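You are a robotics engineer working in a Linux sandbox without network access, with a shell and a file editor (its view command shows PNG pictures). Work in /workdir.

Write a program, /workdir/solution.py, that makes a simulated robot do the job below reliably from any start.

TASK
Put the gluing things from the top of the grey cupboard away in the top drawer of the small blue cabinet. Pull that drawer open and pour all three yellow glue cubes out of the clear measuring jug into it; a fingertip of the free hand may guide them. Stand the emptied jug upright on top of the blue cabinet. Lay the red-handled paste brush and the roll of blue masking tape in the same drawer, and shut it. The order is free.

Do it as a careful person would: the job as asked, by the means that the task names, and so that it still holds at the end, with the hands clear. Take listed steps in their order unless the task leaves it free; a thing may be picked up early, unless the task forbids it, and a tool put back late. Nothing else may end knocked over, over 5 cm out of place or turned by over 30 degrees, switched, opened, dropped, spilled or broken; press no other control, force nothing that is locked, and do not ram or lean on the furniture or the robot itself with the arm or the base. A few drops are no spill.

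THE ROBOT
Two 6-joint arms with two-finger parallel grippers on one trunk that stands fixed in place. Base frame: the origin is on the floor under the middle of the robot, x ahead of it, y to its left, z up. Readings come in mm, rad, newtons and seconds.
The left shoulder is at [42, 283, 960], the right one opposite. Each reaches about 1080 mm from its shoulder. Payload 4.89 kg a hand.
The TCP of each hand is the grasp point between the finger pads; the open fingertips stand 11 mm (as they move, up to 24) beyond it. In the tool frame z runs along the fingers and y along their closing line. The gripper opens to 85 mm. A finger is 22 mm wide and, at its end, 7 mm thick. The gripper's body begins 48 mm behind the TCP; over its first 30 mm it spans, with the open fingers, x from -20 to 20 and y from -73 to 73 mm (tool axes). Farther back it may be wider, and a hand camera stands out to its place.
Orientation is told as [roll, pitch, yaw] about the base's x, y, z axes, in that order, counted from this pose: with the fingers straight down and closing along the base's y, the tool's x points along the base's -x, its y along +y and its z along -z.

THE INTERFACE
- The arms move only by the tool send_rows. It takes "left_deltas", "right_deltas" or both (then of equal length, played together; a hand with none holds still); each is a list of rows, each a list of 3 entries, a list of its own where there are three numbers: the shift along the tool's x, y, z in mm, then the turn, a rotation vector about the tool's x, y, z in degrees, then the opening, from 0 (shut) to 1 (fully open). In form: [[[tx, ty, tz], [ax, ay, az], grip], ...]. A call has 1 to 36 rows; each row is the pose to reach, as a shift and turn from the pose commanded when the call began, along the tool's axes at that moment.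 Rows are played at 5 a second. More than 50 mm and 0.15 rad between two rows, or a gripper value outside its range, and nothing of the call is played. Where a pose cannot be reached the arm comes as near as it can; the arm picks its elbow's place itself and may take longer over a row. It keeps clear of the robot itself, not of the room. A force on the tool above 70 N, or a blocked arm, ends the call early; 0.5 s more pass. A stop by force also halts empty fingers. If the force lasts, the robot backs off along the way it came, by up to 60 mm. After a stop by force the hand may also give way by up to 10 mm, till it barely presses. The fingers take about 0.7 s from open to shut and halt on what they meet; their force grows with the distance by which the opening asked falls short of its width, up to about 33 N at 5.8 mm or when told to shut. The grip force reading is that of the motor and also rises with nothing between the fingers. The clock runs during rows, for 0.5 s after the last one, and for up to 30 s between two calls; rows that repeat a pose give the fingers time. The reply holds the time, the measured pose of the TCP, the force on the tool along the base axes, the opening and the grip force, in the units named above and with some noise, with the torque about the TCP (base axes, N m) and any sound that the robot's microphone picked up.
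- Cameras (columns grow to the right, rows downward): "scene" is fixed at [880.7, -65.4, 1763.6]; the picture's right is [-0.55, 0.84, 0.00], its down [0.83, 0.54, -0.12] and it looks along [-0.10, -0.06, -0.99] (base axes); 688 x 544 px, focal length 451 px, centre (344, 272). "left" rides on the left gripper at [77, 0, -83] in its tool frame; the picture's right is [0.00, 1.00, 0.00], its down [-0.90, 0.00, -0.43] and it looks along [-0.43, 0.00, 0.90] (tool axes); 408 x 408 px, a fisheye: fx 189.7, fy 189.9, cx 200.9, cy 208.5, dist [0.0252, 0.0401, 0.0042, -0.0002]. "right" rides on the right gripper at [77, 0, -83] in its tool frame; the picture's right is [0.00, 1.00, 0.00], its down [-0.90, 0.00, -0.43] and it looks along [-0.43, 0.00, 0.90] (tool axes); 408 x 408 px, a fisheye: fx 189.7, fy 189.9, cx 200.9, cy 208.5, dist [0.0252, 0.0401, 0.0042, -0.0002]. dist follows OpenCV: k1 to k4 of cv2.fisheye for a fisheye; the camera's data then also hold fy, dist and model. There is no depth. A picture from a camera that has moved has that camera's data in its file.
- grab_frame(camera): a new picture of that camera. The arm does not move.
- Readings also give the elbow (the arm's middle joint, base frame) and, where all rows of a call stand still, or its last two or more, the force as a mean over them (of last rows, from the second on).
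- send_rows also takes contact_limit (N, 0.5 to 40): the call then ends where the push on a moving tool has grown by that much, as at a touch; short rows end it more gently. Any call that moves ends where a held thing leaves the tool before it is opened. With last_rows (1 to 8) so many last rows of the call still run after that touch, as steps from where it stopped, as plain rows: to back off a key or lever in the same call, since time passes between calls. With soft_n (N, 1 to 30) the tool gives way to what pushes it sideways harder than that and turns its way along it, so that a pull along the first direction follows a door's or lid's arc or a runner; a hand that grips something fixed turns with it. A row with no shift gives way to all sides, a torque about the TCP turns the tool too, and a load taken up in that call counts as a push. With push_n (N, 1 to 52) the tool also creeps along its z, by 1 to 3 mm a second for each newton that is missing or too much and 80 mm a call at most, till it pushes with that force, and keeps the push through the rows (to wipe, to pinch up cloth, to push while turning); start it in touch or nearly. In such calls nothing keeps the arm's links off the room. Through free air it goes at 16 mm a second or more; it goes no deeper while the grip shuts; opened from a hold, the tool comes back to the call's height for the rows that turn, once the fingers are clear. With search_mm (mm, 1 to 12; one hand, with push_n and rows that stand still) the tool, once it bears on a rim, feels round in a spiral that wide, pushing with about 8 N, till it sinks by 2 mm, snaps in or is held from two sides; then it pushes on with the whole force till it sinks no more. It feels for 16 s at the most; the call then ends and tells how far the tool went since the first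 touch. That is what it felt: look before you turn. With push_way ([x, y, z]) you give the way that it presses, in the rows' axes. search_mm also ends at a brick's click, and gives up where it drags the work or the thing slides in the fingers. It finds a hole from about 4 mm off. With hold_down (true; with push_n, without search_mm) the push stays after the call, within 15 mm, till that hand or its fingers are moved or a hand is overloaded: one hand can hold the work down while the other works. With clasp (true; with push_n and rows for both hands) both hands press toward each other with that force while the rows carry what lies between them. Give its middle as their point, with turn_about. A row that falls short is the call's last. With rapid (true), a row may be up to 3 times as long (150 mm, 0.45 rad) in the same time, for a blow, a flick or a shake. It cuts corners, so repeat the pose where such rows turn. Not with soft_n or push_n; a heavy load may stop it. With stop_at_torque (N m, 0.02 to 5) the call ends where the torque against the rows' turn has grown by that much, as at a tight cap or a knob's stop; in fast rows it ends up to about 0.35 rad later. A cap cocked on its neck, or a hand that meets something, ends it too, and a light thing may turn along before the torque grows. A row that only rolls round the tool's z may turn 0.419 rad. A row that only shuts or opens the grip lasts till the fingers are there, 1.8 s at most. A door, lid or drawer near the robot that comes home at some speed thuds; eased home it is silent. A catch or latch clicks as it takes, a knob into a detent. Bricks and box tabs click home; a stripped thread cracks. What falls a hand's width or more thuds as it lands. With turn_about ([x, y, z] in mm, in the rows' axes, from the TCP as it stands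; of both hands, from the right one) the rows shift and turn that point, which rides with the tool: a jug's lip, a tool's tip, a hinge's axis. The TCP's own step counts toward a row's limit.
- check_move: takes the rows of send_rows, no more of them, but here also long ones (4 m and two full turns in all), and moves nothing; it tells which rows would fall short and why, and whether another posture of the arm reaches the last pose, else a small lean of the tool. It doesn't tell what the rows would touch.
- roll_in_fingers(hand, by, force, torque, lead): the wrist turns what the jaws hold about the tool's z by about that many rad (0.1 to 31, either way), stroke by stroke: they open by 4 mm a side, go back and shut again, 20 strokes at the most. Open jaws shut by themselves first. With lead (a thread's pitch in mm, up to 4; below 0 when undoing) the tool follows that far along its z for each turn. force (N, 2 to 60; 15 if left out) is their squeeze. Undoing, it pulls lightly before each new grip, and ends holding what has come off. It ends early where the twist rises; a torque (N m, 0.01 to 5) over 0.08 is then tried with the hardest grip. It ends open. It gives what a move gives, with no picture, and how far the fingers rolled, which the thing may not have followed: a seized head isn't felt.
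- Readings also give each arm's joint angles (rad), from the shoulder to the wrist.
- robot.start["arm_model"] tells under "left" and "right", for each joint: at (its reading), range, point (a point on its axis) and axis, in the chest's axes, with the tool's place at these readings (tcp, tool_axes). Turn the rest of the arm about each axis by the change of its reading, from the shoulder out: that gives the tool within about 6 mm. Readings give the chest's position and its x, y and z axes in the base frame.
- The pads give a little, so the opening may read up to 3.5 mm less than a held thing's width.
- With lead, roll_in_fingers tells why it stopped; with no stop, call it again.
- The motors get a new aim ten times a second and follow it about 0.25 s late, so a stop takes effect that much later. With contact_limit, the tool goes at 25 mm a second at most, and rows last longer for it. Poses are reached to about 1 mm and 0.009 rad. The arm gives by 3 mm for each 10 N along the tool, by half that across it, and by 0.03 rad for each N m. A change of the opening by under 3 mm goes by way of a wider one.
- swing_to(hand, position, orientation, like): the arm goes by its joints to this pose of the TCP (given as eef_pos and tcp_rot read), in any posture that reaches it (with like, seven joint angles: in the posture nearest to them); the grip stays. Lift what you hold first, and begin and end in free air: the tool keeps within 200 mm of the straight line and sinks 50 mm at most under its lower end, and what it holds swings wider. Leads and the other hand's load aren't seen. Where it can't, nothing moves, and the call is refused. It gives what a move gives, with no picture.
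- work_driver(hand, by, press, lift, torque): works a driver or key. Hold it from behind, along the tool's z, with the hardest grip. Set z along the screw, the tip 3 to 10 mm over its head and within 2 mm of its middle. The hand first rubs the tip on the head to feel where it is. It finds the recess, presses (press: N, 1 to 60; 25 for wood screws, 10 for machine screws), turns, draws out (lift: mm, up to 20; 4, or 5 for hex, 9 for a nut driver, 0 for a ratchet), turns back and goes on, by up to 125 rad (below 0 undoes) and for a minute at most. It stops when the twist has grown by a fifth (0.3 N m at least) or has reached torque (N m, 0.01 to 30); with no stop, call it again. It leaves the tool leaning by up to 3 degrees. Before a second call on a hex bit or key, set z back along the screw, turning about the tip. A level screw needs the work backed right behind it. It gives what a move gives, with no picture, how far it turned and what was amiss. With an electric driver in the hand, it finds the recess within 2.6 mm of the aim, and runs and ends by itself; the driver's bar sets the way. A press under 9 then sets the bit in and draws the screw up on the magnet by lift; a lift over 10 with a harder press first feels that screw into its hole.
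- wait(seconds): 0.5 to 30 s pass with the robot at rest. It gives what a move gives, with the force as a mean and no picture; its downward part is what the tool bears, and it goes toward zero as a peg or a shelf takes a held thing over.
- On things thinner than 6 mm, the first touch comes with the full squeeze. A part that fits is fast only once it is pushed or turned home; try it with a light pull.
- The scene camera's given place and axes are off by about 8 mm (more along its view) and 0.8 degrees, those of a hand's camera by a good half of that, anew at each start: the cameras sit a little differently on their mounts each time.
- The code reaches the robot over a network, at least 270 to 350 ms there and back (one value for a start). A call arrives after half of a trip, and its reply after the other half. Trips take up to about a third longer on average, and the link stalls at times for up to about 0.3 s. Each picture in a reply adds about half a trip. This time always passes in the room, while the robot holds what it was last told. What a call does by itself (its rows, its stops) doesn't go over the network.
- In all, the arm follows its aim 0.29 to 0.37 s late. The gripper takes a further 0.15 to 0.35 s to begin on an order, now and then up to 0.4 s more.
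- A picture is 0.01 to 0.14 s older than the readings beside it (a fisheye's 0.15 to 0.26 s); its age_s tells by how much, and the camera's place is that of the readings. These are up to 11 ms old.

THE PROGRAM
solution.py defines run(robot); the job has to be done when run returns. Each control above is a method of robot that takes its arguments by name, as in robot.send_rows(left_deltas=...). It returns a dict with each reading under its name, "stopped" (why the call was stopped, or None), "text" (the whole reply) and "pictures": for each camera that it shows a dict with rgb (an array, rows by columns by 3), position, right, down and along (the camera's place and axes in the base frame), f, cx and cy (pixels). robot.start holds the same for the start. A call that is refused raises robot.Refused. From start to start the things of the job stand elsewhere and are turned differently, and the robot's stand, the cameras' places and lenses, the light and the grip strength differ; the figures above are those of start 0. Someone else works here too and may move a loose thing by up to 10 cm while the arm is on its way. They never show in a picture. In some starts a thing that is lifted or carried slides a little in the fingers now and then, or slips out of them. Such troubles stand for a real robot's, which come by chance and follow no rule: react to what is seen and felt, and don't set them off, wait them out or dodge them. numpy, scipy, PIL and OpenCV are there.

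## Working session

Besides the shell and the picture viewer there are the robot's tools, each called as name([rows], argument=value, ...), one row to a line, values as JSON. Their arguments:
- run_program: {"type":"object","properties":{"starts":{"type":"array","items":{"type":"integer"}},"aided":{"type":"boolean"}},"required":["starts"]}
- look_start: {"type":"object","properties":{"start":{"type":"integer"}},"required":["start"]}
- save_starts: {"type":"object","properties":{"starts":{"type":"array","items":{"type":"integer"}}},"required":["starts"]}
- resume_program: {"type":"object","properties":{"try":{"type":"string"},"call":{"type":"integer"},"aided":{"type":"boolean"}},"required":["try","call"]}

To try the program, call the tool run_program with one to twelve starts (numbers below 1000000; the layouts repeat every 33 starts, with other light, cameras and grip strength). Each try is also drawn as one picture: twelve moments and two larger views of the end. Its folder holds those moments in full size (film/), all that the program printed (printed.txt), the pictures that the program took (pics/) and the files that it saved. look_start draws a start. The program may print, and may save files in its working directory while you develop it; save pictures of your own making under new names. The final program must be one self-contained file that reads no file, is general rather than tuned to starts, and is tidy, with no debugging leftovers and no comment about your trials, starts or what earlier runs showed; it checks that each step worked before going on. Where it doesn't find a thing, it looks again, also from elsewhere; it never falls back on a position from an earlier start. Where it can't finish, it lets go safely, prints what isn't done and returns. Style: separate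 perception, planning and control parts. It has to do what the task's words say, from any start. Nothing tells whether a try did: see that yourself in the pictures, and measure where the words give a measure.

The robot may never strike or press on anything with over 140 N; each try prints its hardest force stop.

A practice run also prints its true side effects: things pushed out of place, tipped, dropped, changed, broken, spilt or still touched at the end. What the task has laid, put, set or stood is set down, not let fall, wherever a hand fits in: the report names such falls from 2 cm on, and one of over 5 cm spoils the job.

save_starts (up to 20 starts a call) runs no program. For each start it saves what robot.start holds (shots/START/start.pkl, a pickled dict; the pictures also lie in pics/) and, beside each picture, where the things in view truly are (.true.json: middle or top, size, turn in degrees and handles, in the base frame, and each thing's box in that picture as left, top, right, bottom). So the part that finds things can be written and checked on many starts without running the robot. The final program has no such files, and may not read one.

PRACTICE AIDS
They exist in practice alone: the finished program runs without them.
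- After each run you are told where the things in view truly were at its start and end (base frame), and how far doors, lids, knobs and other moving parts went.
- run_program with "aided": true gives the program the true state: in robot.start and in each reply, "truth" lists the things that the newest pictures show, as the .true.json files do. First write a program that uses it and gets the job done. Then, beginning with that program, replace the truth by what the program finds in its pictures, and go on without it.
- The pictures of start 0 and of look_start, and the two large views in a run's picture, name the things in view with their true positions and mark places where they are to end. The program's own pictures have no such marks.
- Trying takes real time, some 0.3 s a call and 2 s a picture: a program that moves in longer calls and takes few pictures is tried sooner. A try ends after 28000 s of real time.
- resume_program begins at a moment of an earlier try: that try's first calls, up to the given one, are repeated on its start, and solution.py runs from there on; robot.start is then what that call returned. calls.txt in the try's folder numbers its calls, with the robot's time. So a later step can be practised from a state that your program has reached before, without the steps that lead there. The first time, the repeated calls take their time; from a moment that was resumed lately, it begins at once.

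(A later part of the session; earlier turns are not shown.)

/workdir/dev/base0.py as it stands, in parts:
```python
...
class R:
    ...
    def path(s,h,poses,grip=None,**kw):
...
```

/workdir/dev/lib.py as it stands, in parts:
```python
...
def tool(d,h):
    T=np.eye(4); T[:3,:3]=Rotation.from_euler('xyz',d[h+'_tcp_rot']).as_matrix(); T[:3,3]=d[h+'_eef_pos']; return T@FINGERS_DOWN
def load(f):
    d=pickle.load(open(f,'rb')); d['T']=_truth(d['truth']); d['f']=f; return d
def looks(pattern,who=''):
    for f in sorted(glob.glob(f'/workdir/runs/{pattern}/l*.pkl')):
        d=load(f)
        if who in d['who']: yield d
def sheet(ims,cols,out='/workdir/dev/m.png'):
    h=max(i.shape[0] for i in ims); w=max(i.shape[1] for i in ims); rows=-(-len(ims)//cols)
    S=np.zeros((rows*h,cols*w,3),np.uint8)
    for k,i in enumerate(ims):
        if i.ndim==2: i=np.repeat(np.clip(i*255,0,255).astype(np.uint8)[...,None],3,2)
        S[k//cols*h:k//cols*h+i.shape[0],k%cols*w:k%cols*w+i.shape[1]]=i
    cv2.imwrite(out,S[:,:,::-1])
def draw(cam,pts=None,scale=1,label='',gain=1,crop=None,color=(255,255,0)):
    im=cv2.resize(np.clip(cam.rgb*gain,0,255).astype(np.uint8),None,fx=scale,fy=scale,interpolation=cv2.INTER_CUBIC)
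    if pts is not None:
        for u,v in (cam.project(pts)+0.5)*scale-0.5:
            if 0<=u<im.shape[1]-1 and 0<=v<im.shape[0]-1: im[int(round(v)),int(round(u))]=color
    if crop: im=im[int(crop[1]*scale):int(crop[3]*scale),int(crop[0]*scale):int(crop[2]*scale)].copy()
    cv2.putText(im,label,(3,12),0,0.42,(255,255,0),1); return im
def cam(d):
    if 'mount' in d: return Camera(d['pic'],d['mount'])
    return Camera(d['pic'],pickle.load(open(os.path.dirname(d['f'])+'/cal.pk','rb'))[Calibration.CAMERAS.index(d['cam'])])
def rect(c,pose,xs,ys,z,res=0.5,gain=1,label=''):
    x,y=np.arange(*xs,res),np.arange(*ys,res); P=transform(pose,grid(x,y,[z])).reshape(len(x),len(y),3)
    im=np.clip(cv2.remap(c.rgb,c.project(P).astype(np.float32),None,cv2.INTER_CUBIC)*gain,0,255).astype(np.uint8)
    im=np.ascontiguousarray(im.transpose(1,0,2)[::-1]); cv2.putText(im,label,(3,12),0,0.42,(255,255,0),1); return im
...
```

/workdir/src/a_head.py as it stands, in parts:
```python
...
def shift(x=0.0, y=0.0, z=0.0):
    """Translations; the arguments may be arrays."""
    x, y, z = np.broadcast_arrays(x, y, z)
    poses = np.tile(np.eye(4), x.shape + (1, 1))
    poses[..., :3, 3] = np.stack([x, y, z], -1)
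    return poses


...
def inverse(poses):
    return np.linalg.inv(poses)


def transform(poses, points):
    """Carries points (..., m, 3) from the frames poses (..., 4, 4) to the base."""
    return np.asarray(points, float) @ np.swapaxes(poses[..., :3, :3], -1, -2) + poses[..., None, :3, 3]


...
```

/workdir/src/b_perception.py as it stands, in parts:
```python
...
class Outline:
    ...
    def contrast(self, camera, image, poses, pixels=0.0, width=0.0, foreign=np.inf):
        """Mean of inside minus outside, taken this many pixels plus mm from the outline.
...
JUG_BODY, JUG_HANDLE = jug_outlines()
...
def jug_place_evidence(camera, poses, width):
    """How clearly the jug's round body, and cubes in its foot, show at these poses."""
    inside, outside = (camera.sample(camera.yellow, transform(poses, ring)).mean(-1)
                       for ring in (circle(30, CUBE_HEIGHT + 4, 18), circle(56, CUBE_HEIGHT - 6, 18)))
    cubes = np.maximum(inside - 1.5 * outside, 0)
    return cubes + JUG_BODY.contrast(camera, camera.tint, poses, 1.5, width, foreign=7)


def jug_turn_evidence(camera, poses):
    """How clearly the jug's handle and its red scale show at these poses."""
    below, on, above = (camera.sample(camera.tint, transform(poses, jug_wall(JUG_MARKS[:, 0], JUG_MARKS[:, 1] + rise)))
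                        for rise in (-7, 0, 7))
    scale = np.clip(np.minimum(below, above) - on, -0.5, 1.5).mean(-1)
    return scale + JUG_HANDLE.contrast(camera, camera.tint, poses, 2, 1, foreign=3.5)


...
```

```bash
cd /workdir && cat > dev/lg.sh <<'EOF'
#!/bin/bash
# lg.sh run [from to]
sed -n "${2:-1},${3:-\$}p" /workdir/runs/$1/log.txt | grep -vE "travel<_travel|     cab |find_clutter" | sed -E 's/<(lay_in_drawer|empty_jug|attempt|run|put_away|_deliver)//g; s/stopped in row ([0-9]+) \([a-z]+ hand\): (.{28}).*/STOP \1 \2/; s/, /,/g' | cut -c1-${W:-170}
EOF
chmod +x dev/lg.sh; dev/lg.sh 012_start24 | sed -n 1,215p | grep -vE "find_cubes|found (tape|brush)|find_opening" | sed -E 's/ brush\[.*//' 
```

```text
1 look scene calibrate<__init__<_j jug[670,-162,800]90/0
2 look left calibrate<__init__<_j jug[670,-162,800]90/0
3 look right calibrate<__init__<_j jug[670,-162,800]90/0
7 look left _survey_front<open_drawer jug[670,-162,800]90/0
12 t43.0 l send 1 grip<_come_before<open_drawer [435,136,652] w 29.4 F [-0.1,-0.1,0.1] T [0.02,0.01,0.03] 
13 t48.4 l send 3 feel<_run_in<open_drawer [495,167,563] w 29.4 F [-0.5,0.3,0.7] T [0.03,-0.04,0.04] 
14 t50.2 l send 1 grip<open_drawer [495,167,564] w 12.4 F [2.8,0.3,3.5] T [0.09,-0.04,-0.14] 
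15 t52.1 l send 1 grip<open_drawer [494,167,563] w 15.8 F [0.3,0.3,-0.4] T [-0.02,0.0,-0.01] 
16 t60.4 l send 16 feel<_draw_out<open_drawer [311,165,564] w 17.2 F [2.3,-1.1,2.4] T [-0.03,-0.05,0.02] 
17 t62.7 l send 6 move<_leave<_draw_out [281,137,666] w 16.0 F [0.5,0.1,-0.8] T [0.0,0.02,-0.01] 
19 t71.5 l send 1 grip<_come_before<open_drawer [403,168,717] w 0.0 F [-0.1,0.1,-0.9] T [-0.01,0.0,0.03] 
20 t77.0 l send 3 feel<_run_in<open_drawer [393,168,608] w 0.0 F [0.5,0.3,0.0] T [0.0,0.01,-0.02] 
21 t83.0 l send 11 feel<_draw_out<open_drawer [270,169,608] w 0.0 F [2.3,-0.9,-0.1] T [-0.02,-0.03,0.02] 
22 t85.3 l send 6 move<_leave<_draw_out [278,169,718] w 0.0 F [-0.3,-0.4,-0.1] T [0.01,0.01,0.01] 
24 look left survey_drawer<open_drawer jug[670,-162,800]90/0
33 look right survey_cupboard<locate jug[670,-162,800]90/0
     found jug [671,-163,800] 0 err (-0.2,-1.4,-90.0)
36 look right _inspect_jug jug[670,-162,800]90/0
     fit jug [669,-163,800] 90 err (-0.9,0.9,-0.5)
     delivery ('right',1,1.7,'lean',0,'') 3.9s
38 t151.9 r send 1 grip<_come_before<_take [615,-187,1050] w 36.2 F [0.7,0.2,0.0] T [-0.01,0.03,0.04] 
39 look right _track<_take jug[670,-162,800]90/0
     fit jug [671,-162,800] 88 err (0.8,-1.2,-1.7)
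40 t156.7 r send 12 feel<_run_in<_take [619,-185,998] w 36.2 F [0.5,0.0,-0.1] T [0.0,-0.01,-0.02] 
41 look right _track<_take jug[670,-162,800]90/0
     fit jug NONE
!! SETBACK the jug is no longer where it was
42 t160.1 r send 6 move<_leave<recover [618,-187,1106] w 36.2 F [0.7,1.4,0.4] T [0.01,0.0,0.05] 
44 look right survey_cupboard<locate jug[670,-162,800]90/0
     found jug [671,-163,800] -0 err (-0.3,-0.7,-90.1)
47 look right _inspect_jug jug[670,-162,800]90/0
     fit jug [669,-164,800] 89 err (-1.2,1.0,-0.6)
     delivery ('right',1,1.7,'lean',0,'') 4.3s
49 look right _track<_take jug[670,-162,800]90/0
     fit jug [671,-163,800] 92 err (-0.2,-1.2,1.8)
50 t198.0 r send 11 feel<_run_in<_take [618,-140,999] w 36.2 F [-0.3,-0.3,0.2] T [0.02,0.01,0.01] 
51 look right _track<_take jug[670,-162,800]90/0
     fit jug [670,-164,800] 89 err (-1.0,-0.2,-0.6)
52 t202.1 r send 8 feel<_run_in<_take [617,-138,966] w 36.2 F [-0.3,0.6,0.8] T [-0.03,0.01,0.01] 
53 look right _track<_take jug[670,-162,800]90/0
     fit jug [670,-164,800] 92 err (-1.2,-0.0,1.5)
54 t205.9 r send 7 feel<_run_in<_take [618,-138,939] w 36.2 F [0.8,-0.2,0.0] T [0.06,0.03,-0.02] 
55 t207.7 r send 1 grip<_take [619,-138,940] w 6.1 F [1.2,-0.7,3.1] T [-0.23,-0.44,0.01] 
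56 t209.5 r send 4 move<_carry<_take [618,-138,983] w 5.2 F [-0.1,-0.2,-2.0] T [0.09,0.12,-0.02] 
57 look right _ch<_carry<_take jug[664,-158,830]90/5
     inhand jug shift [2.8,4.2,-13.3] yaw 0 tilt 5
58 t216.8 r send 29 move<_carry<_set_down [702,-110,965] w 5.2 F [-0.2,0.1,-1.2] T [0.02,-0.13,0.01] 
59 look right _ch<_carry<_set_down jug[654,-130,813]-44/5
     inhand jug shift [3.4,4.8,-13.2] yaw 1 tilt 5
60 t220.0 r send 13 feel<_lower<_set_down [702,-111,946] w 5.2 F [-0.9,0.3,-2.4] T [0.01,-0.01,-0.01] STOP 9 the force on the tool change
61 look right _ch<_set_down jug[654,-130,796]-45/4
     inhand jug shift [3.2,5.4,-11.0] yaw 0 tilt 4
62 t222.2 r send 1 grip<_let_go<_set_down [702,-112,946] w 25.8 F [-0.1,0.1,0.8] T [-0.02,-0.02,-0.02] 
63 t225.1 r send 9 move<_leave<_let_go [701,-111,1077] w 25.8 F [-0.3,0.0,-0.1] T [-0.01,0.01,0.01] 
65 look right survey_cupboard<locate jug[659,-130,800]-44/0
     found jug [664,-121,800] -0 err (-2.6,9.4,43.9)
68 look right _inspect_jug jug[659,-130,800]-44/0
     fit jug [660,-129,800] -46 err (0.5,0.9,-1.6)
     delivery ('left',1,2.4,'lean',87,'') 0.7s
74 t284.7 l send 1 grip<_come_before<_take [681,22,911] w 28.1 F [0.0,0.1,0.1] T [0.01,0.0,-0.01] 
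75 look left _track<_take jug[659,-130,800]-44/0
     fit jug [662,-139,800] -36 err (8.4,-4.4,8.0)
76 t290.9 l send 17 feel<_run_in<_take [625,-26,908] w 28.1 F [0.2,-0.2,-0.7] T [0.01,-0.02,-0.01] 
77 look left _track<_take jug[659,-130,800]-44/0
     fit jug [660,-133,800] -43 err (2.7,-1.3,0.8)
78 t294.4 l send 5 feel<_run_in<_take [617,-40,906] w 28.1 F [-0.6,0.1,0.1] T [0.03,-0.02,0.0] 
79 look left _track<_take jug[659,-130,800]-44/0
     fit jug NONE
!! SETBACK the jug is no longer where it was
80 t298.3 l send 6 move<_leave<recover [690,40,912] w 28.1 F [0.8,0.6,1.0] T [0.01,-0.02,-0.01] 
86 look right survey_cupboard<locate jug[659,-130,800]-44/0
     found jug [664,-121,800] -0 err (-2.5,9.6,43.9)
89 look right _inspect_jug jug[659,-130,800]-44/0
     fit jug [658,-129,800] -46 err (-1.8,-0.1,-1.6)
     delivery ('left',1,2.5,'lean',87,'') 1.3s
95 look left _track<_take jug[659,-130,800]-44/0
     fit jug [664,-139,800] -37 err (9.8,-3.7,7.4)
96 t390.5 l send 16 feel<_run_in<_take [629,-26,908] w 28.1 F [-0.2,-0.1,1.0] T [-0.02,0.02,-0.02] 
97 look left _track<_take jug[659,-130,800]-44/0
     fit jug [659,-131,800] -43 err (1.2,-0.9,0.5)
98 t394.1 l send 5 feel<_run_in<_take [615,-37,907] w 28.1 F [0.0,0.3,0.2] T [0.02,0.01,0.0] 
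99 look left _track<_take jug[659,-130,800]-44/0
     fit jug NONE
!! SETBACK the jug is no longer where it was
100 t397.6 l send 6 move<_leave<recover [691,42,914] w 28.1 F [-0.6,1.0,1.0] T [-0.04,0.0,0.01] 
106 look right survey_cupboard<locate jug[659,-130,800]-44/0
     found jug [664,-121,800] -0 err (-2.5,9.7,43.9)
109 look right _inspect_jug jug[659,-130,800]-44/0
     fit jug [659,-129,800] -46 err (-1.0,0.4,-2.2)
     delivery ('left',1,3.3,'lean',68,'') 1.0s
115 look left _track<_take jug[659,-130,800]-44/0
     fit jug [661,-132,800] -47 err (2.7,-0.7,-3.1)
116 t485.7 l send 11 feel<_run_in<_take [644,-17,929] w 28.1 F [0.2,-0.8,0.0] T [0.05,-0.03,0.0] 
117 look left _track<_take jug[659,-130,800]-44/0
     fit jug NONE
!! SETBACK the jug is no longer where it was
118 t489.2 l send 6 move<_leave<recover [718,52,970] w 28.1 F [-0.2,-0.2,1.1] T [-0.01,-0.03,0.0] 
124 look right survey_cupboard<locate jug[659,-130,800]-44/0
     found jug [657,-135,800] -0 err (2.3,-4.9,44.0)
127 look right _inspect_jug jug[659,-130,800]-44/0
     fit jug [659,-128,800] -46 err (-1.1,0.8,-1.5)
     delivery ('left',1,3.7,'lean',68,'') 0.9s
133 look left _track<_take jug[659,-130,800]-44/0
     fit jug [660,-132,800] -45 err (2.2,-0.9,-0.9)
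134 t576.3 l send 12 feel<_run_in<_take [639,-17,930] w 28.1 F [0.4,0.0,1.4] T [-0.01,0.02,-0.01] 
135 look left _track<_take jug[659,-130,800]-44/0
     fit jug NONE
!! SETBACK the jug is no longer where it was
136 t580.2 l send 6 move<_leave<recover [708,57,971] w 28.1 F [-0.3,-0.1,-0.2] T [-0.02,-0.01,0.0] 
142 look right survey_cupboard<locate jug[659,-130,800]-44/0
     found jug [664,-121,800] -0 err (-2.3,10.0,44.0)
145 look right _inspect_jug jug[659,-130,800]-44/0
     fit jug [659,-129,800] -46 err (-1.2,0.4,-1.6)
     delivery ('left',1,4.7,'lean',87,'') 1.2s
151 look left _track<_take jug[659,-130,800]-44/0
     fit jug [661,-136,800] -45 err (5.5,-3.3,-0.7)
152 t670.7 l send 13 feel<_run_in<_take [642,-20,908] w 28.1 F [0.2,0.9,-0.4] T [0.01,0.0,0.02] 
153 look left _track<_take jug[659,-130,800]-44/0
     fit jug [664,-137,800] -34 err (8.9,-2.0,9.8)
!! SETBACK the jug is no longer where it was
154 t674.3 l send 6 move<_leave<recover [698,39,911] w 28.1 F [-0.5,0.0,0.1] T [0.01,0.02,-0.01] 
!! SETBACK the left arm did not get there: it fell short
161 look right survey_cupboard<locate jug[659,-130,800]-44/0
     delivery ('right',1,0.1,'lean',0,'') 0.2s
163 t717.8 r send 1 grip<_come_before<_take [655,-358,933] w 78.1 F [0.9,-0.3,0.5] T [-0.01,0.02,-0.03] 
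164 look right _track<_take jug[659,-130,800]-44/0
165 t721.8 r send 11 feel<_run_in<_take [657,-357,884] w 78.1 F [-0.3,-0.5,0.1] T [-0.04,-0.01,-0.02] 
166 look right _track<_take jug[659,-130,800]-44/0
167 t725.2 r send 8 feel<_run_in<_take [656,-357,852] w 78.1 F [-0.9,-0.1,-0.5] T [0.02,0.03,-0.02] 
168 look right _track<_take jug[659,-130,800]-44/0
169 t728.5 r send 7 feel<_run_in<_take [656,-357,825] w 78.1 F [0.9,0.2,-0.1] T [0.0,-0.02,-0.01] 
170 t731.0 r send 1 grip<_take [656,-358,825] w 50.9 F [-0.4,-0.1,0.0] T [-0.02,0.0,0.01] 
171 t732.9 r send 4 move<_carry<_take [657,-357,869] w 50.9 F [-0.1,0.1,-1.0] T [0.02,-0.01,-0.04] 
172 look right _ch<_carry<_take jug[659,-130,800]-44/0
     inhand brush shift [-2.1,-0.3,-1.6] yaw 0 tilt 0
173 t741.4 r send 34 move<_carry<_set_down [450,171,645] w 50.9 F [0.1,0.2,-1.5] T [-0.02,-0.01,-0.01] 
174 look right _ch<_carry<_set_down jug[659,-130,800]-44/0
     inhand brush shift [-2.4,0.2,-2.2] yaw 0 tilt 0
175 t747.0 r send 20 feel<_lower<_set_down [449,171,586] w 50.9 F [-0.7,-0.4,-0.6] T [0.02,-0.05,0.0] 
176 t751.4 r send 20 feel<_lower<_set_down [449,172,541] w 50.9 F [1.0,-0.7,-0.1] T [-0.03,0.08,0.0] STOP 18 the force on the tool change
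177 look right _ch<_set_down jug[659,-130,800]-44/0
     inhand brush shift [-2.1,0.3,-1.4] yaw 0 tilt 0
178 t753.5 r send 1 grip<_let_go<_set_down [449,172,541] w 62.3 F [0.6,-0.8,-0.2] T [0.02,0.01,0.01] 
179 t756.3 r send 9 move<_leave<_let_go [450,171,670] w 62.3 F [0.1,0.1,-1.0] T [0.01,0.0,0.02] 
181 look right survey_drawer<locate jug[659,-130,800]-44/0
184 look right survey_cupboard<locate jug[659,-130,800]-44/0
     delivery ('right',1,0.3,'lean',0,'') 0.4s
186 t786.8 r send 1 grip<_come_before<_take [842,-202,938] w 48.4 F [0.5,0.0,-1.0] T [-0.02,0.03,-0.03] 
187 look right _track<_take jug[659,-130,800]-44/0
188 t790.8 r send 12 feel<_run_in<_take [841,-204,888] w 48.4 F [-0.1,0.2,0.2] T [-0.01,-0.04,-0.02] 
189 look right _track<_take jug[659,-130,800]-44/0
190 t793.9 r send 8 feel<_run_in<_take [842,-204,857] w 48.4 F [-0.2,0.1,0.2] T [0.0,0.03,-0.02] 
191 look right _track<_take jug[659,-130,800]-44/0
192 t796.9 r send 7 feel<_run_in<_take [842,-204,827] w 48.4 F [0.0,-0.5,-0.3] T [0.04,0.04,0.0] 
193 t799.5 r send 1 grip<_take [842,-204,827] w 16.4 F [0.4,1.1,0.4] T [-0.07,-0.01,-0.02] 
194 t801.4 r send 4 move<_carry<_take [841,-202,872] w 16.4 F [0.6,0.3,-0.2] T [-0.01,-0.02,0.0] 
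195 look right _ch<_carry<_take jug[659,-130,800]-44/0
     inhand tape shift [0.3,1.6,0.6] yaw -44 tilt 0
196 t807.6 r send 23 move<_carry<_set_down [536,91,992] w 16.4 F [0.5,0.3,-1.1] T [-0.01,-0.04,-0.01] 
197 t813.3 r send 23 move<_carry<_set_down [327,151,647] w 16.4 F [0.3,-0.1,-1.1] T [-0.07,-0.02,0.0] 
198 look right _ch<_carry<_set_down jug[659,-130,800]-44/0
     inhand tape shift [0.4,1.1,0.4] yaw -44 tilt 0
199 t818.9 r send 20 feel<_lower<_set_down [329,152,589] w 16.4 F [0.4,-0.7,-0.3] T [-0.04,0.04,0.0] 
200 t823.3 r send 20 feel<_lower<_set_down [328,151,543] w 16.4 F [0.1,1.3,1.1] T [-0.06,0.01,-0.01] STOP 18 the force on the tool change
201 look right _ch<_set_down jug[659,-130,800]-44/0
     inhand tape shift [-0.3,1.6,0.2] yaw -44 tilt 0
202 t825.4 r send 1 grip<_let_go<_set_down [328,151,543] w 31.9 F [0.5,-0.8,0.0] T [0.01,0.03,-0.01] 
203 t828.3 r send 9 move<_leave<_let_go [328,152,673] w 31.9 F [-0.1,0.2,-0.1] T [-0.01,0.02,-0.01] 
205 look right survey_drawer<locate jug[659,-130,800]-44/0
208 look right survey_cupboard<locate jug[659,-130,800]-44/0
     found jug [665,-121,800] 0 err (-2.3,10.5,44.0)
211 look right _inspect_jug jug[659,-130,800]-44/0
     fit jug [658,-129,800] -45 err (-1.3,0.1,-1.3)
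     delivery ('right',1,1.5,'lean',0,'') 7.3s
213 t880.6 r send 1 grip<_come_before<_take [617,-168,1050] w 35.3 F [0.7,-0.7,0.3] T [0.0,0.0,-0.01] 
214 look right _track<_take jug[659,-130,800]-44/0
     fit jug [659,-128,800] -45 err (-1.3,1.1,-1.3)
215 t885.4 r send 12 feel<_run_in<_take [618,-169,1000] w 35.3 F [0.9,-0.3,-0.4] T [0.02,0.02,0.02] 
216 look right _track<_take jug[659,-130,800]-44/0
     fit jug [659,-128,800] -45 err (-1.3,1.4,-1.3)
217 t889.2 r send 8 feel<_run_in<_take [619,-168,966] w 35.3 F [-0.2,0.7,0.2] T [-0.03,0.02,0.01] 
218 look right _track<_take jug[659,-130,800]-44/0
```

```bash
cd /workdir && cat > dev/t_dbg.py <<'EOF'
exec(open('/workdir/dev/lib.py').read().split("if __name__")[0])
ims=[]
for r,n in [('012_start24',n) for n in (41,75,77,79,117,153)]:
    d=load(f'/workdir/runs/{r}/l{n:03d}.pkl'); c=cam(d); T=d['T']['jug']
    print(n,'place',jug_place_evidence(c,T[None],1),'body',JUG_BODY.contrast(c,c.tint,T[None],1.5,1,foreign=7),'turn',jug_turn_evidence(c,T[None]),'handle',JUG_HANDLE.contrast(c,c.tint,T[None],2,1,foreign=3.5))
    ims.append(draw(c,transform(T,np.concatenate([JUG_BODY.points[-54:],JUG_HANDLE.points])),1.3,str(n),1.4))
    g=np.clip(0.5+c.tint/12,0,1); ims.append(cv2.resize(g,None,fx=1.3,fy=1.3))
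sheet(ims,4)
EOF
python3 dev/t_dbg.py
```

```text
41 place [0.88] body [0.23] turn [0.24] handle [0.39]
75 place [0.74] body [0.2] turn [0.41] handle [-0.14]
77 place [0.62] body [0.33] turn [0.63] handle [0.04]
79 place [0.48] body [0.3] turn [0.51] handle [-0.03]
117 place [0.52] body [0.09] turn [0.27] handle [-0.07]
153 place [0.53] body [0.27] turn [0.6] handle [-0.14]
```

View /workdir/dev/m.png

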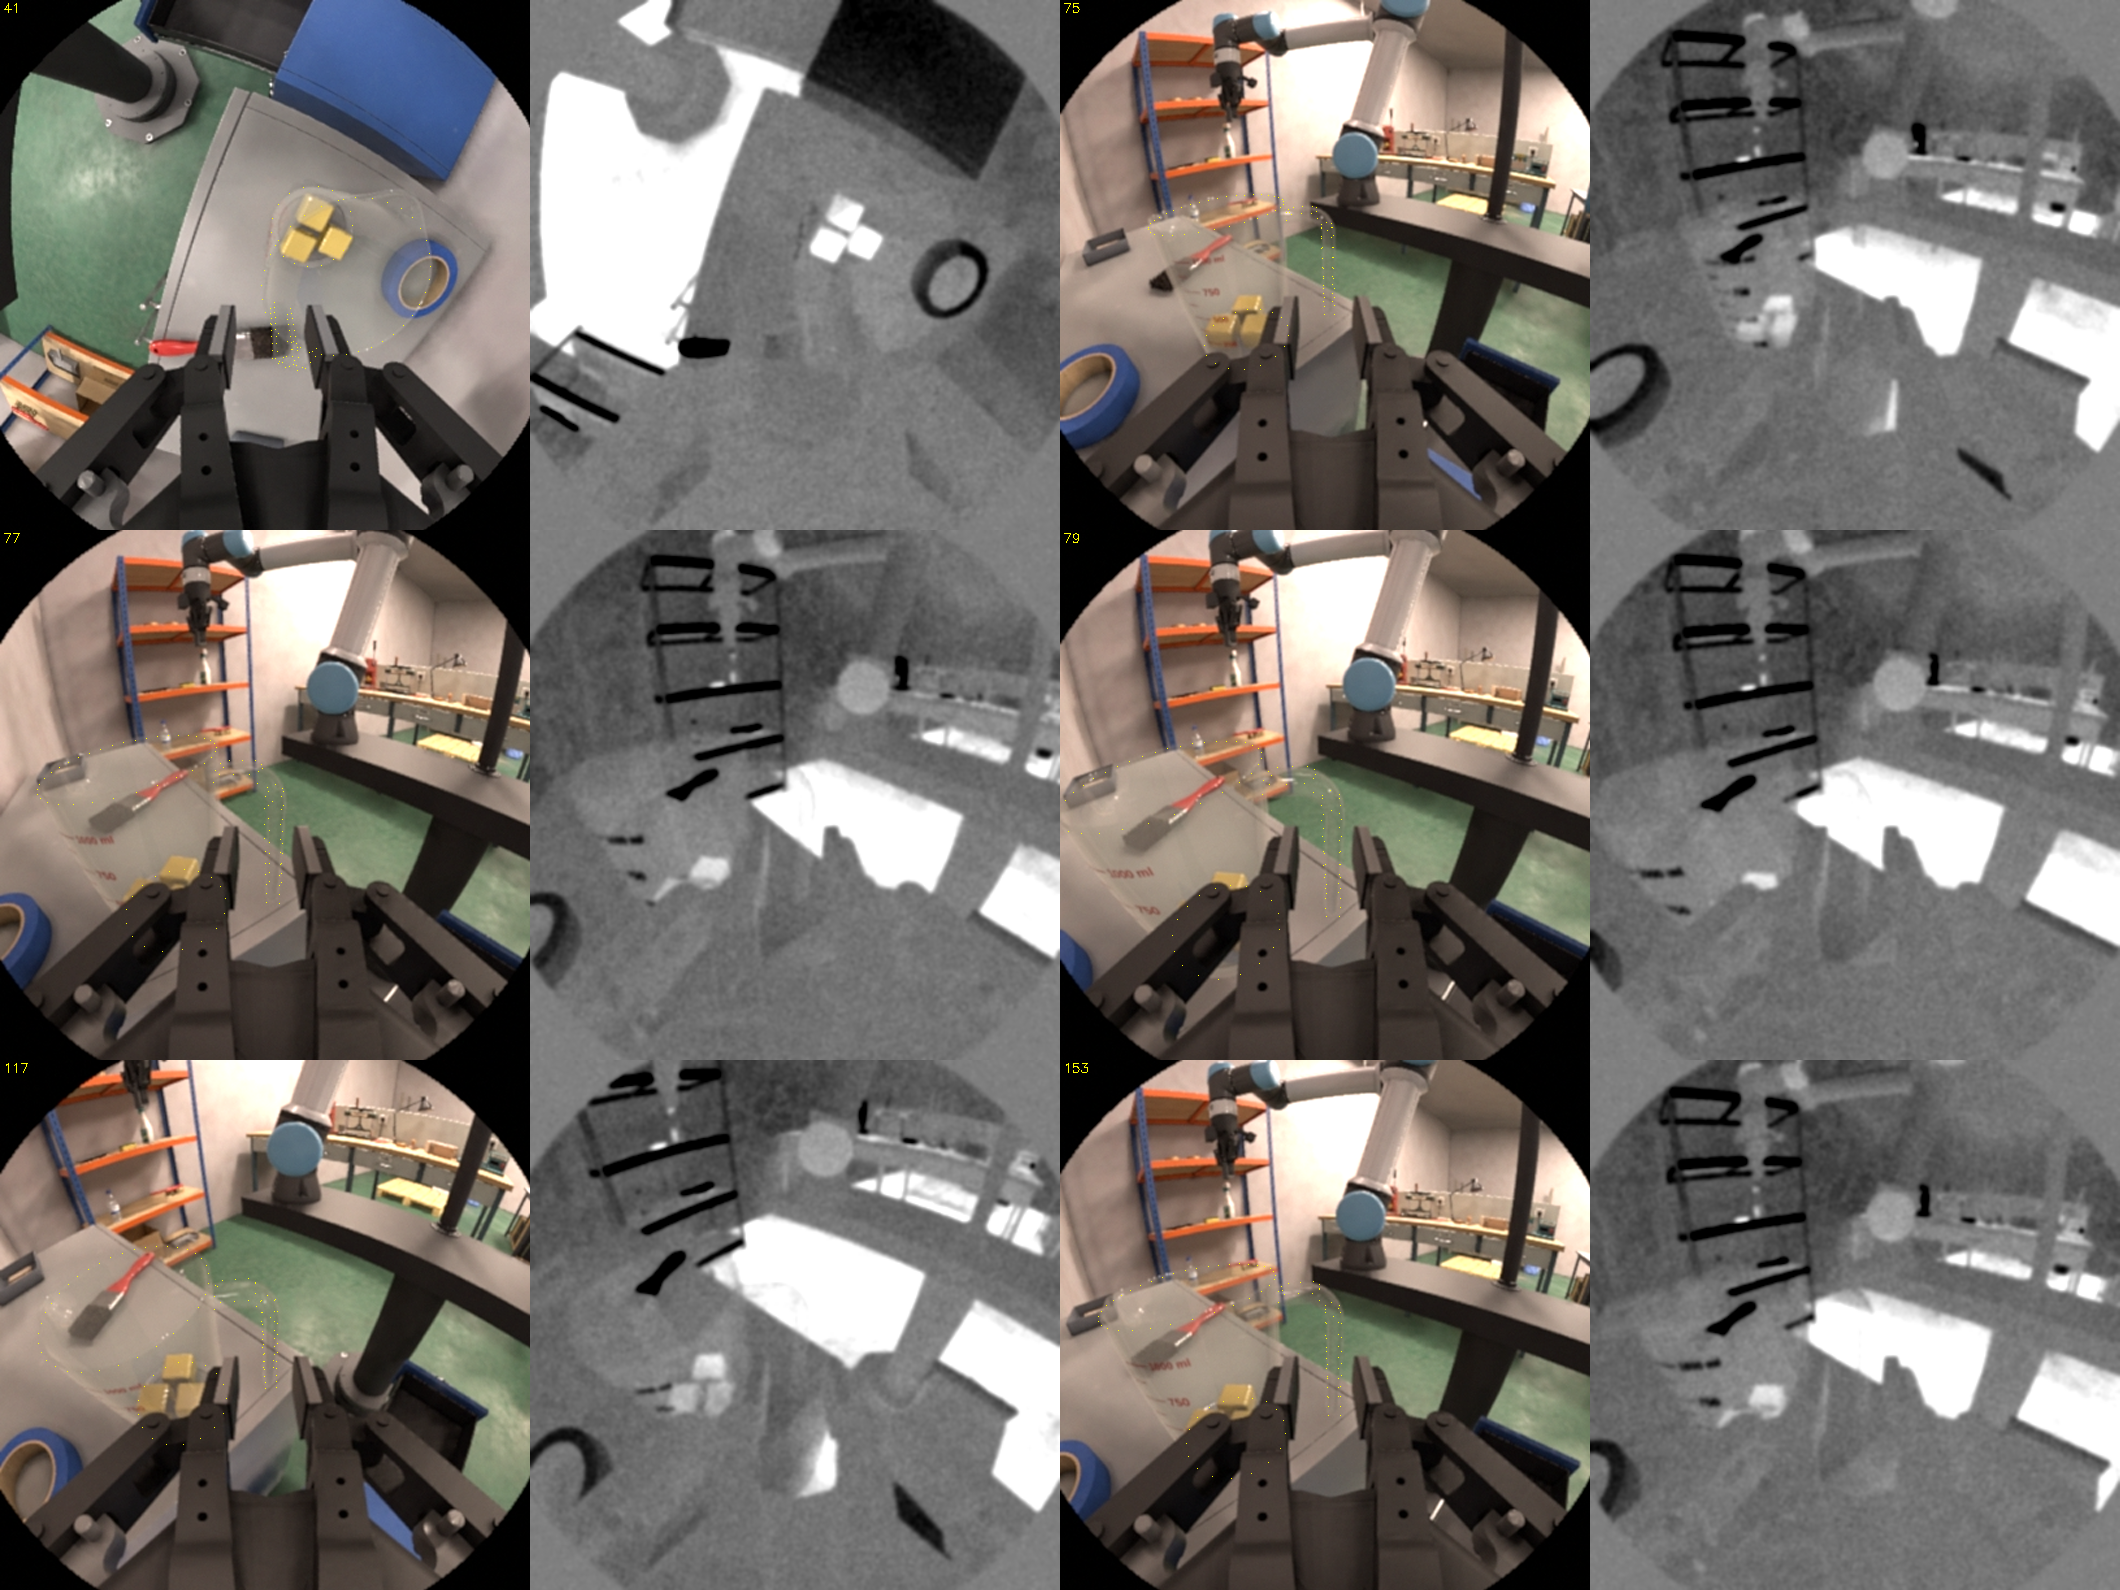

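```bash
cd /workdir && dev/lg.sh 012_start31 | grep -vE "find_cubes|find_opening" | grep -B5 -A9 SETBACK; echo; dev/lg.sh 012_start16 | grep -B4 -A3 SETBACK; echo; grep -h "inhand" runs/012*/log.txt | awk '{gsub(/[\[\],]/,""); if ($2=="jug" && $10>60) next; d=sqrt($4*$4+$5*$5+$6*$6); if (d>5||$10>2) print}' | head -40; for s in 5 6 8 13 26 28 30 31 16 25 20; do echo "== $s $(grep -E 'delivery|heard' runs/012_start$s/log.txt | sed -E 's/.*delivery//' | cut -c1-200| tr '\n' ' ')"; done
```

```text
     fit jug [493,-635,800] 44 err (-1.0,1.6,-0.6)
     delivery ('right',1,1.6,'lean',0,'') 4.9s
32 t133.2 r send 1 grip<_come_before<_take [453,-593,1049] w 35.6 F [0.0,0.0,1.0] T [0.0,0.0,-0.04] 
33 look right _track<_take jug[495,-635,800]45/0 brush[257,-789,800]113/0 tape[595,-788,800]-99/0 299.6
     fit jug [494,-635,800] 29 err (-0.9,1.1,-16.2)
!! SETBACK the jug is no longer where it was
35 look right survey_cupboard<locate jug[495,-635,800]45/0 brush[257,-789,800]113/0 tape[595,-788,800]-99/0 299.6
     found tape [594,-789,800] -45 err (0.7,-1.3,53.9)
     found jug [500,-638,800] -45 err (1.7,-5.6,-90.1)
     found brush [256,-791,800] 114 err (-1.6,2.0,0.7)
38 look right _inspect_jug jug[495,-635,800]45/0 brush[257,-789,800]113/0 tape[595,-788,800]-99/0 299.6
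     fit jug [493,-635,800] 44 err (-1.8,1.2,-0.5)
     delivery ('right',1,1.6,'lean',0,'') 4.8s
40 look right _track<_take jug[495,-635,800]45/0 brush[257,-789,800]113/0 tape[595,-788,800]-99/0 299.6
     fit jug [494,-638,800] 45 err (-2.3,-1.3,0.1)
--
103 look right _track<_take jug[790,-408,620]-110/0 brush[257,-789,800]113/0 tape[595,-788,800]-99/0 299.5
     found brush [257,-792,800] 112 err (-2.6,1.2,-1.1)
104 t356.0 r send 8 feel<_run_in<_take [248,-760,855] w 78.5 F [0.6,0.0,-0.1] T [0.01,-0.01,0.02] 
105 look right _track<_take jug[790,-408,620]-110/0 brush[241,-866,800]120/0 tape[595,-788,800]-99/0 299.5
     found brush [243,-866,800] 115 err (-0.9,-1.5,-5.0)
!! SETBACK the brush is no longer where it was
106 t358.9 r send 6 move<_leave<recover [257,-755,965] w 78.5 F [0.2,0.3,-0.6] T [0.02,-0.02,-0.05] 
108 look right survey_cupboard<locate jug[790,-408,620]-110/0 brush[241,-866,800]120/0 tape[595,-788,800]-99/0 299.5
     found tape [594,-788,800] -45 err (0.6,-0.8,53.9)
     found brush [241,-868,800] 119 err (-1.3,0.8,-0.7)
     delivery ('right',1,2.2,'lean',5,'') 1.9s
110 look right _track<_take jug[790,-408,620]-110/0 brush[241,-866,800]120/0 tape[595,-788,800]-99/0 299.5
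     found brush [241,-868,800] 118 err (-2.1,0.8,-2.3)
111 t375.8 r send 12 feel<_run_in<_take [232,-837,886] w 78.5 F [0.0,-0.1,1.1] T [-0.01,0.01,0.0] 
112 look right _track<_take jug[790,-408,620]-110/0 brush[241,-866,800]120/0 tape[595,-788,800]-99/0 299.5
--
114 look right _track<_take jug[790,-408,620]-110/0 brush[241,-866,800]120/0 tape[595,-788,800]-99/0 299.5
     found brush [242,-868,800] 119 err (-2.3,0.3,-0.9)
115 t382.4 r send 7 feel<_run_in<_take [227,-838,827] w 78.5 F [-0.3,0.5,-0.3] T [-0.03,0.01,0.0] 
116 t384.9 r send 1 grip<_take [227,-838,828] w 52.1 F [0.4,-0.4,0.6] T [-0.02,0.02,0.0] 
117 t387.4 r send 4 move<_carry<_take [228,-837,872] w 0.1 F [-0.6,-0.2,0.3] T [-0.01,0.0,0.01] STOP 4 the held thing left the tool
!! SETBACK the right arm did not get there: STOP 4 the held thing left the tool
118 t389.4 r send 1 grip<_let_go<recover [228,-837,872] w 62.5 F [0.6,-0.1,-0.2] T [0.07,0.02,0.03] 
119 t392.2 r send 9 move<_leave<_let_go [227,-838,1001] w 62.5 F [0.6,0.4,0.1] T [0.0,-0.03,0.0] 
121 look right survey_cupboard<locate jug[790,-408,620]-110/0 brush[240,-866,800]117/0 tape[595,-788,800]-99/0 299.5
     found tape [594,-788,800] -45 err (0.6,-0.8,53.9)
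     found brush [239,-868,800] 116 err (-1.7,1.5,-1.2)
     delivery ('right',1,2.3,'lean',13,'') 1.3s
123 t405.3 r send 1 grip<_come_before<_take [247,-857,935] w 78.4 F [-0.4,0.5,0.0] T [0.0,-0.02,0.0] 
124 look right _track<_take jug[790,-408,620]-110/0 brush[240,-866,800]117/0 tape[595,-788,800]-99/0 299.5
     found brush [239,-868,800] 116 err (-1.4,1.6,-1.2)

     found tape [1038,-341,800] 144 err (0.6,-0.1,100.0)
98 t338.1 r send 12 feel<_run_in<_take [982,-361,886] w 47.8 F [0.4,-0.6,0.6] T [0.01,-0.04,-0.02] 
99 look right _track<_take jug[992,323,620]72/0 brush[650,279,515]19/0 tape[970,-352,800]43/0 300.7
     found tape [970,-353,800] 144 err (-0.3,-0.5,101.0)
!! SETBACK the tape is no longer where it was
100 t340.9 r send 6 move<_leave<recover [946,-334,987] w 47.8 F [0.3,-0.4,0.2] T [0.01,0.01,-0.02] 
102 look right survey_cupboard<locate jug[992,323,620]72/0 brush[650,279,515]19/0 tape[970,-352,800]43/0 300.7
     found tape [970,-352,800] 0 err (-0.1,-0.1,-43.0)

     inhand tape shift -5.5 2.1 -1.1 yaw -45 tilt 1
     inhand tape shift -5.4 2.7 -1.5 yaw -45 tilt 1
     inhand tape shift -5.8 2.0 -1.4 yaw -45 tilt 0
     inhand jug shift 1.3 -17.5 -18.3 yaw -5 tilt 12
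     inhand jug shift 2.2 -15.9 -17.6 yaw -5 tilt 12
     inhand brush shift -1.9 0.1 -13.1 yaw 0 tilt 5
     inhand jug shift 2.8 4.2 -13.3 yaw 0 tilt 5
     inhand jug shift 3.4 4.8 -13.2 yaw 1 tilt 5
     inhand jug shift 3.2 5.4 -11.0 yaw 0 tilt 4
     inhand jug shift 0.9 -4.0 -10.1 yaw 2 tilt 5
     inhand jug shift 1.2 -5.5 -9.1 yaw 2 tilt 4
     inhand jug shift 0.9 -5.3 -8.4 yaw 2 tilt 4
     inhand jug shift 1.3 -5.2 -9.3 yaw 3 tilt 5
     inhand jug shift 0.7 -6.0 -8.8 yaw 3 tilt 4
     inhand jug shift 1.4 -5.6 -7.8 yaw 3 tilt 4
     inhand jug shift 1.5 -4.8 -9.2 yaw 1 tilt 5
     inhand jug shift 1.1 -5.3 -8.6 yaw 2 tilt 4
     inhand jug shift 0.8 -5.8 -7.9 yaw 2 tilt 4
     inhand jug shift 0.6 -4.7 -7.8 yaw 3 tilt 5
     inhand jug shift 1.7 -5.8 -7.5 yaw 2 tilt 4
     inhand jug shift 1.2 -6.5 -6.9 yaw 2 tilt 4
     inhand jug shift 1.5 0.4 -6.3 yaw 2 tilt 4
     inhand jug shift 0.9 -0.4 -6.6 yaw 2 tilt 5
     inhand jug shift 1.3 1.4 -5.3 yaw 3 tilt 4
     inhand jug shift 0.8 -4.4 -7.6 yaw -2 tilt 6
     inhand jug shift 0.7 -9.3 -4.4 yaw -2 tilt 3
     inhand jug shift 0.1 -9.0 -3.4 yaw -2 tilt 3
     inhand tape shift -0.6 1.1 -8.3 yaw 153 tilt 6
     inhand tape shift 0.1 0.8 -3.0 yaw 153 tilt 4
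     inhand jug shift 3.4 2.7 -8.5 yaw 0 tilt 4
     inhand jug shift 3.9 4.0 -7.4 yaw 0 tilt 3
     inhand jug shift 3.7 4.1 -6.7 yaw 0 tilt 3
     inhand brush shift 1.2 -0.4 -10.5 yaw 0 tilt 4
     inhand jug shift 1.1 4.2 -14.8 yaw -4 tilt 6
     inhand jug shift 0.2 6.0 -15.5 yaw -7 tilt 4
     inhand jug shift 0.9 5.7 -14.7 yaw -7 tilt 4
     inhand jug shift 0.3 3.9 -7.0 yaw 2 tilt 6
     inhand jug shift 2.0 5.5 -6.3 yaw 2 tilt 4
     inhand jug shift 0.7 4.9 -4.4 yaw 2 tilt 4
     inhand jug shift 0.4 5.1 -4.0 yaw 2 tilt 3
== 5  ('right', -1, 3.2, 'lean', 87, '') 0.6s  ('right', 1, 3.1, 'lean', 0, 'crowded') 0.2s  ('right', 1, 0.2, 'lean', 0, '') 0.3s 133 t464.4 l send 11 feel<shut_drawer<attempt [576, 121, 598] w 0.0 F [-0.9, -0.1, -0.1] T [-0.02, -0.01, -0.01] stopped in row 9 (left hand): the force on the tool changed by as much as was asked; th 
== 6  ('right', -1, 1.8, 'lean', 87, '') 0.6s  ('right', 1, 0.2, 'lean', 0, '') 0.2s  ('right', 1, 1.1, 'lean', 12, '') 0.2s 119 t389.1 r send 11 feel<shut_drawer<attempt [626, -31, 598] w 0.0 F [-1.1, -0.4, -0.3] T [-0.03, 0.02, -0.04] stopped in row 9 (right hand): the force on the tool changed by as much as was asked; th 
== 8  ('right', -1, 1.7, 'lean', 87, '') 0.6s  ('right', 1, 2.9, 'lean', 0, '') 0.1s  ('right', 1, 4.4, 'lean', 35, 'crowded') 0.2s 124 t400.6 r send 11 feel<shut_drawer<attempt [726, 218, 599] w 0.1 F [-0.6, 0.1, -0.9] T [0.01, -0.04, -0.02] stopped in row 10 (right hand): the force on the tool changed by as much as was asked; th 
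== 13  ('right', -1, 0.7, 'lean', 87, '') 0.2s  ('right', 1, 1.3, 'lean', 12, '') 0.2s  ('right', 1, 1.8, 'lean', 35, '') 0.2s 136 t461.3 r send 12 feel<shut_drawer<attempt [726, -29, 598] w 0.0 F [0.3, 0.1, 0.1] T [0.0, 0.01, 0.0] stopped in row 11 (right hand): the force on the tool changed by as much as was asked; the comm 
== 26  ('right', -1, 1.1, 'lean', 87, '') 0.2s  ('right', 1, 5.5, 'lean', 24, 'crowded') 0.5s  ('left', 1, 1.3, 'lean', 12, '') 0.2s 126 t469.4 l send 12 feel<shut_drawer<attempt [535, 209, 599] w 0.1 F [-0.6, -0.3, 0.1] T [0.02, 0.0, -0.01] stopped in row 11 (left hand): the force on the tool changed by as much as was asked; the c 
== 28  ('right', 1, 1.4, 'lean', 15, '') 2.6s  ('left', -1, 1.1, 'lean', 87, '') 1.0s  ('right', 1, 3.7, 'lean', 5, '') 0.8s  ('right', 1, 4.0, 'lean', 35, 'crowded') 0.1s 148 t507.8 l send 11 feel<shut_drawer<attempt [776, 320, 598] w 0.0 F [-0.7, 1.1, -0.1] T [0.03, 0.02, 0.0] stopped in row 10 (left hand): the force on the tool changed by as much as was asked; the co 
== 30  ('left', 1, 2.5, 'lean', 68, '') 0.9s  ('right', 1, 1.4, 'lean', 0, '') 0.1s  ('right', 1, 1.0, 'lean', 0, '') 0.4s 125 t461.8 l send 11 feel<shut_drawer<attempt [626, 363, 598] w 0.0 F [-2.0, -0.9, -0.5] T [0.01, 0.02, 0.01] stopped in row 11 (left hand): the force on the tool changed by as much as was asked; the  
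== 31  ('right', 1, 1.6, 'lean', 0, '') 4.9s  ('right', 1, 1.6, 'lean', 0, '') 4.8s  ('right', -1, 1.5, 'lean', 87, '') 0.5s  ('right', 1, 1.9, 'lean', 5, '') 0.3s  ('right', 1, 2.2, 'lean', 5, '') 1.9s  ('right', 1, 2.3, 'lean', 13, '') 1.3s  ('right', 1, 1.1, 'lean', 0, '') 0.4s 170 t549.6 r send 11 feel<shut_drawer<attempt [634, -252, 599] w 0.2 F [0.4, 0.4, 0.0] T [0.0, 0.01, -0.02] stopped in row 10 (right hand): the force on the tool changed by as much as was asked; the c 
== 16  ('left', -1, 1.7, 'lean', 87, '') 1.1s 51 t196.9 l send 33 feel<_pour<_deliver [715, 387, 705] w 9.7 F [0.5, 0.1, -2.0] T [0.18, -0.03, 0.01]  heard: thud  ('right', 1, 1.5, 'lean', 24, '') 0.9s  ('right', 1, 1.9, 'lean', 24, '') 0.2s  ('right', 1, 1.6, 'lean', 12, '') 0.2s 131 t457.8 l send 12 feel<shut_drawer<attempt [776, 319, 599] w 0.2 F [-0.5, 0.0, -0.2] T [0.03, 0.03, 0.06] stopped in row 11 (left hand): the force on the tool changed by as much as was asked; the c 
== 25  ('right', -1, 3.5, 'lean', 68, '') 0.3s 47 t167.5 r send 33 feel<_pour<_deliver [547, -147, 704] w 9.7 F [-0.8, -0.1, -0.1] T [0.13, 0.05, -0.01]  heard: thud  ('right', 1, 0.3, 'lean', 0, '') 0.1s  ('right', 1, 0.7, 'lean', 0, '') 0.4s 116 t378.4 r send 13 feel<shut_drawer<attempt [667, -355, 597] w 0.0 F [-0.9, -0.3, -0.2] T [0.02, 0.03, 0.05] stopped in row 11 (right hand): the force on the tool changed by as much as was asked; th 
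== 20  ('right', -1, 1.1, 'lean', 78, '') 0.7s  ('right', 1, 2.6, 'lean', 0, '') 0.1s  ('right', 1, 3.4, 'lean', 12, 'crowded') 0.3s 129 t433.5 l send 11 feel<shut_drawer<attempt [626, 219, 598] w 0.0 F [-0.9, 0.0, -0.2] T [0.02, 0.02, -0.01] stopped in row 10 (left hand): the force on the tool changed by as much as was asked; the  
```

```bash
cd /workdir && cat > dev/packs.py <<'EOF'
exec(open('/workdir/dev/lib.py').read().split("if __name__")[0])
ims=[]
for r in sorted(sum((glob.glob('/workdir/runs/'+p) for p in sys.argv[1:]),[])):
    r=os.path.basename(r); L=list(looks(r)); ds=[d for d in L if 'survey_drawer' in d['who']]
    if not ds: continue
    d=ds[-1]; c=cam(d); lay=d['layout']; f=lay['cabinet']@shift(-200-lay['opening']); T=d['T']
    im=rect(c,f,(-10,330),(-125,125),540,1,2,r[4:]+' '+' '.join(f"{n[0]}{T[n][2,3]-516:.0f}/{T[n+'_tilt']}" for n in('brush','tape') if n in T))
    for p in L:
        if '_ch<_pour' in p['who'] and p['T'].get('jug_tilt',0)>100:
            J=tool(p['last'],p['cam'])@inverse(p['held'][1]); a,b=transform(inverse(f)@J,[(76,0,145),(76,0,190)])
            cv2.arrowedLine(im,(int(a[0]+10),int(125-a[1])),(int(b[0]+10),int(125-b[1])),(0,255,0),1)
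    ims.append(im)
sheet(ims,4)
EOF
python3 dev/packs.py '011*' '012*'
```

```text
(no output)
```

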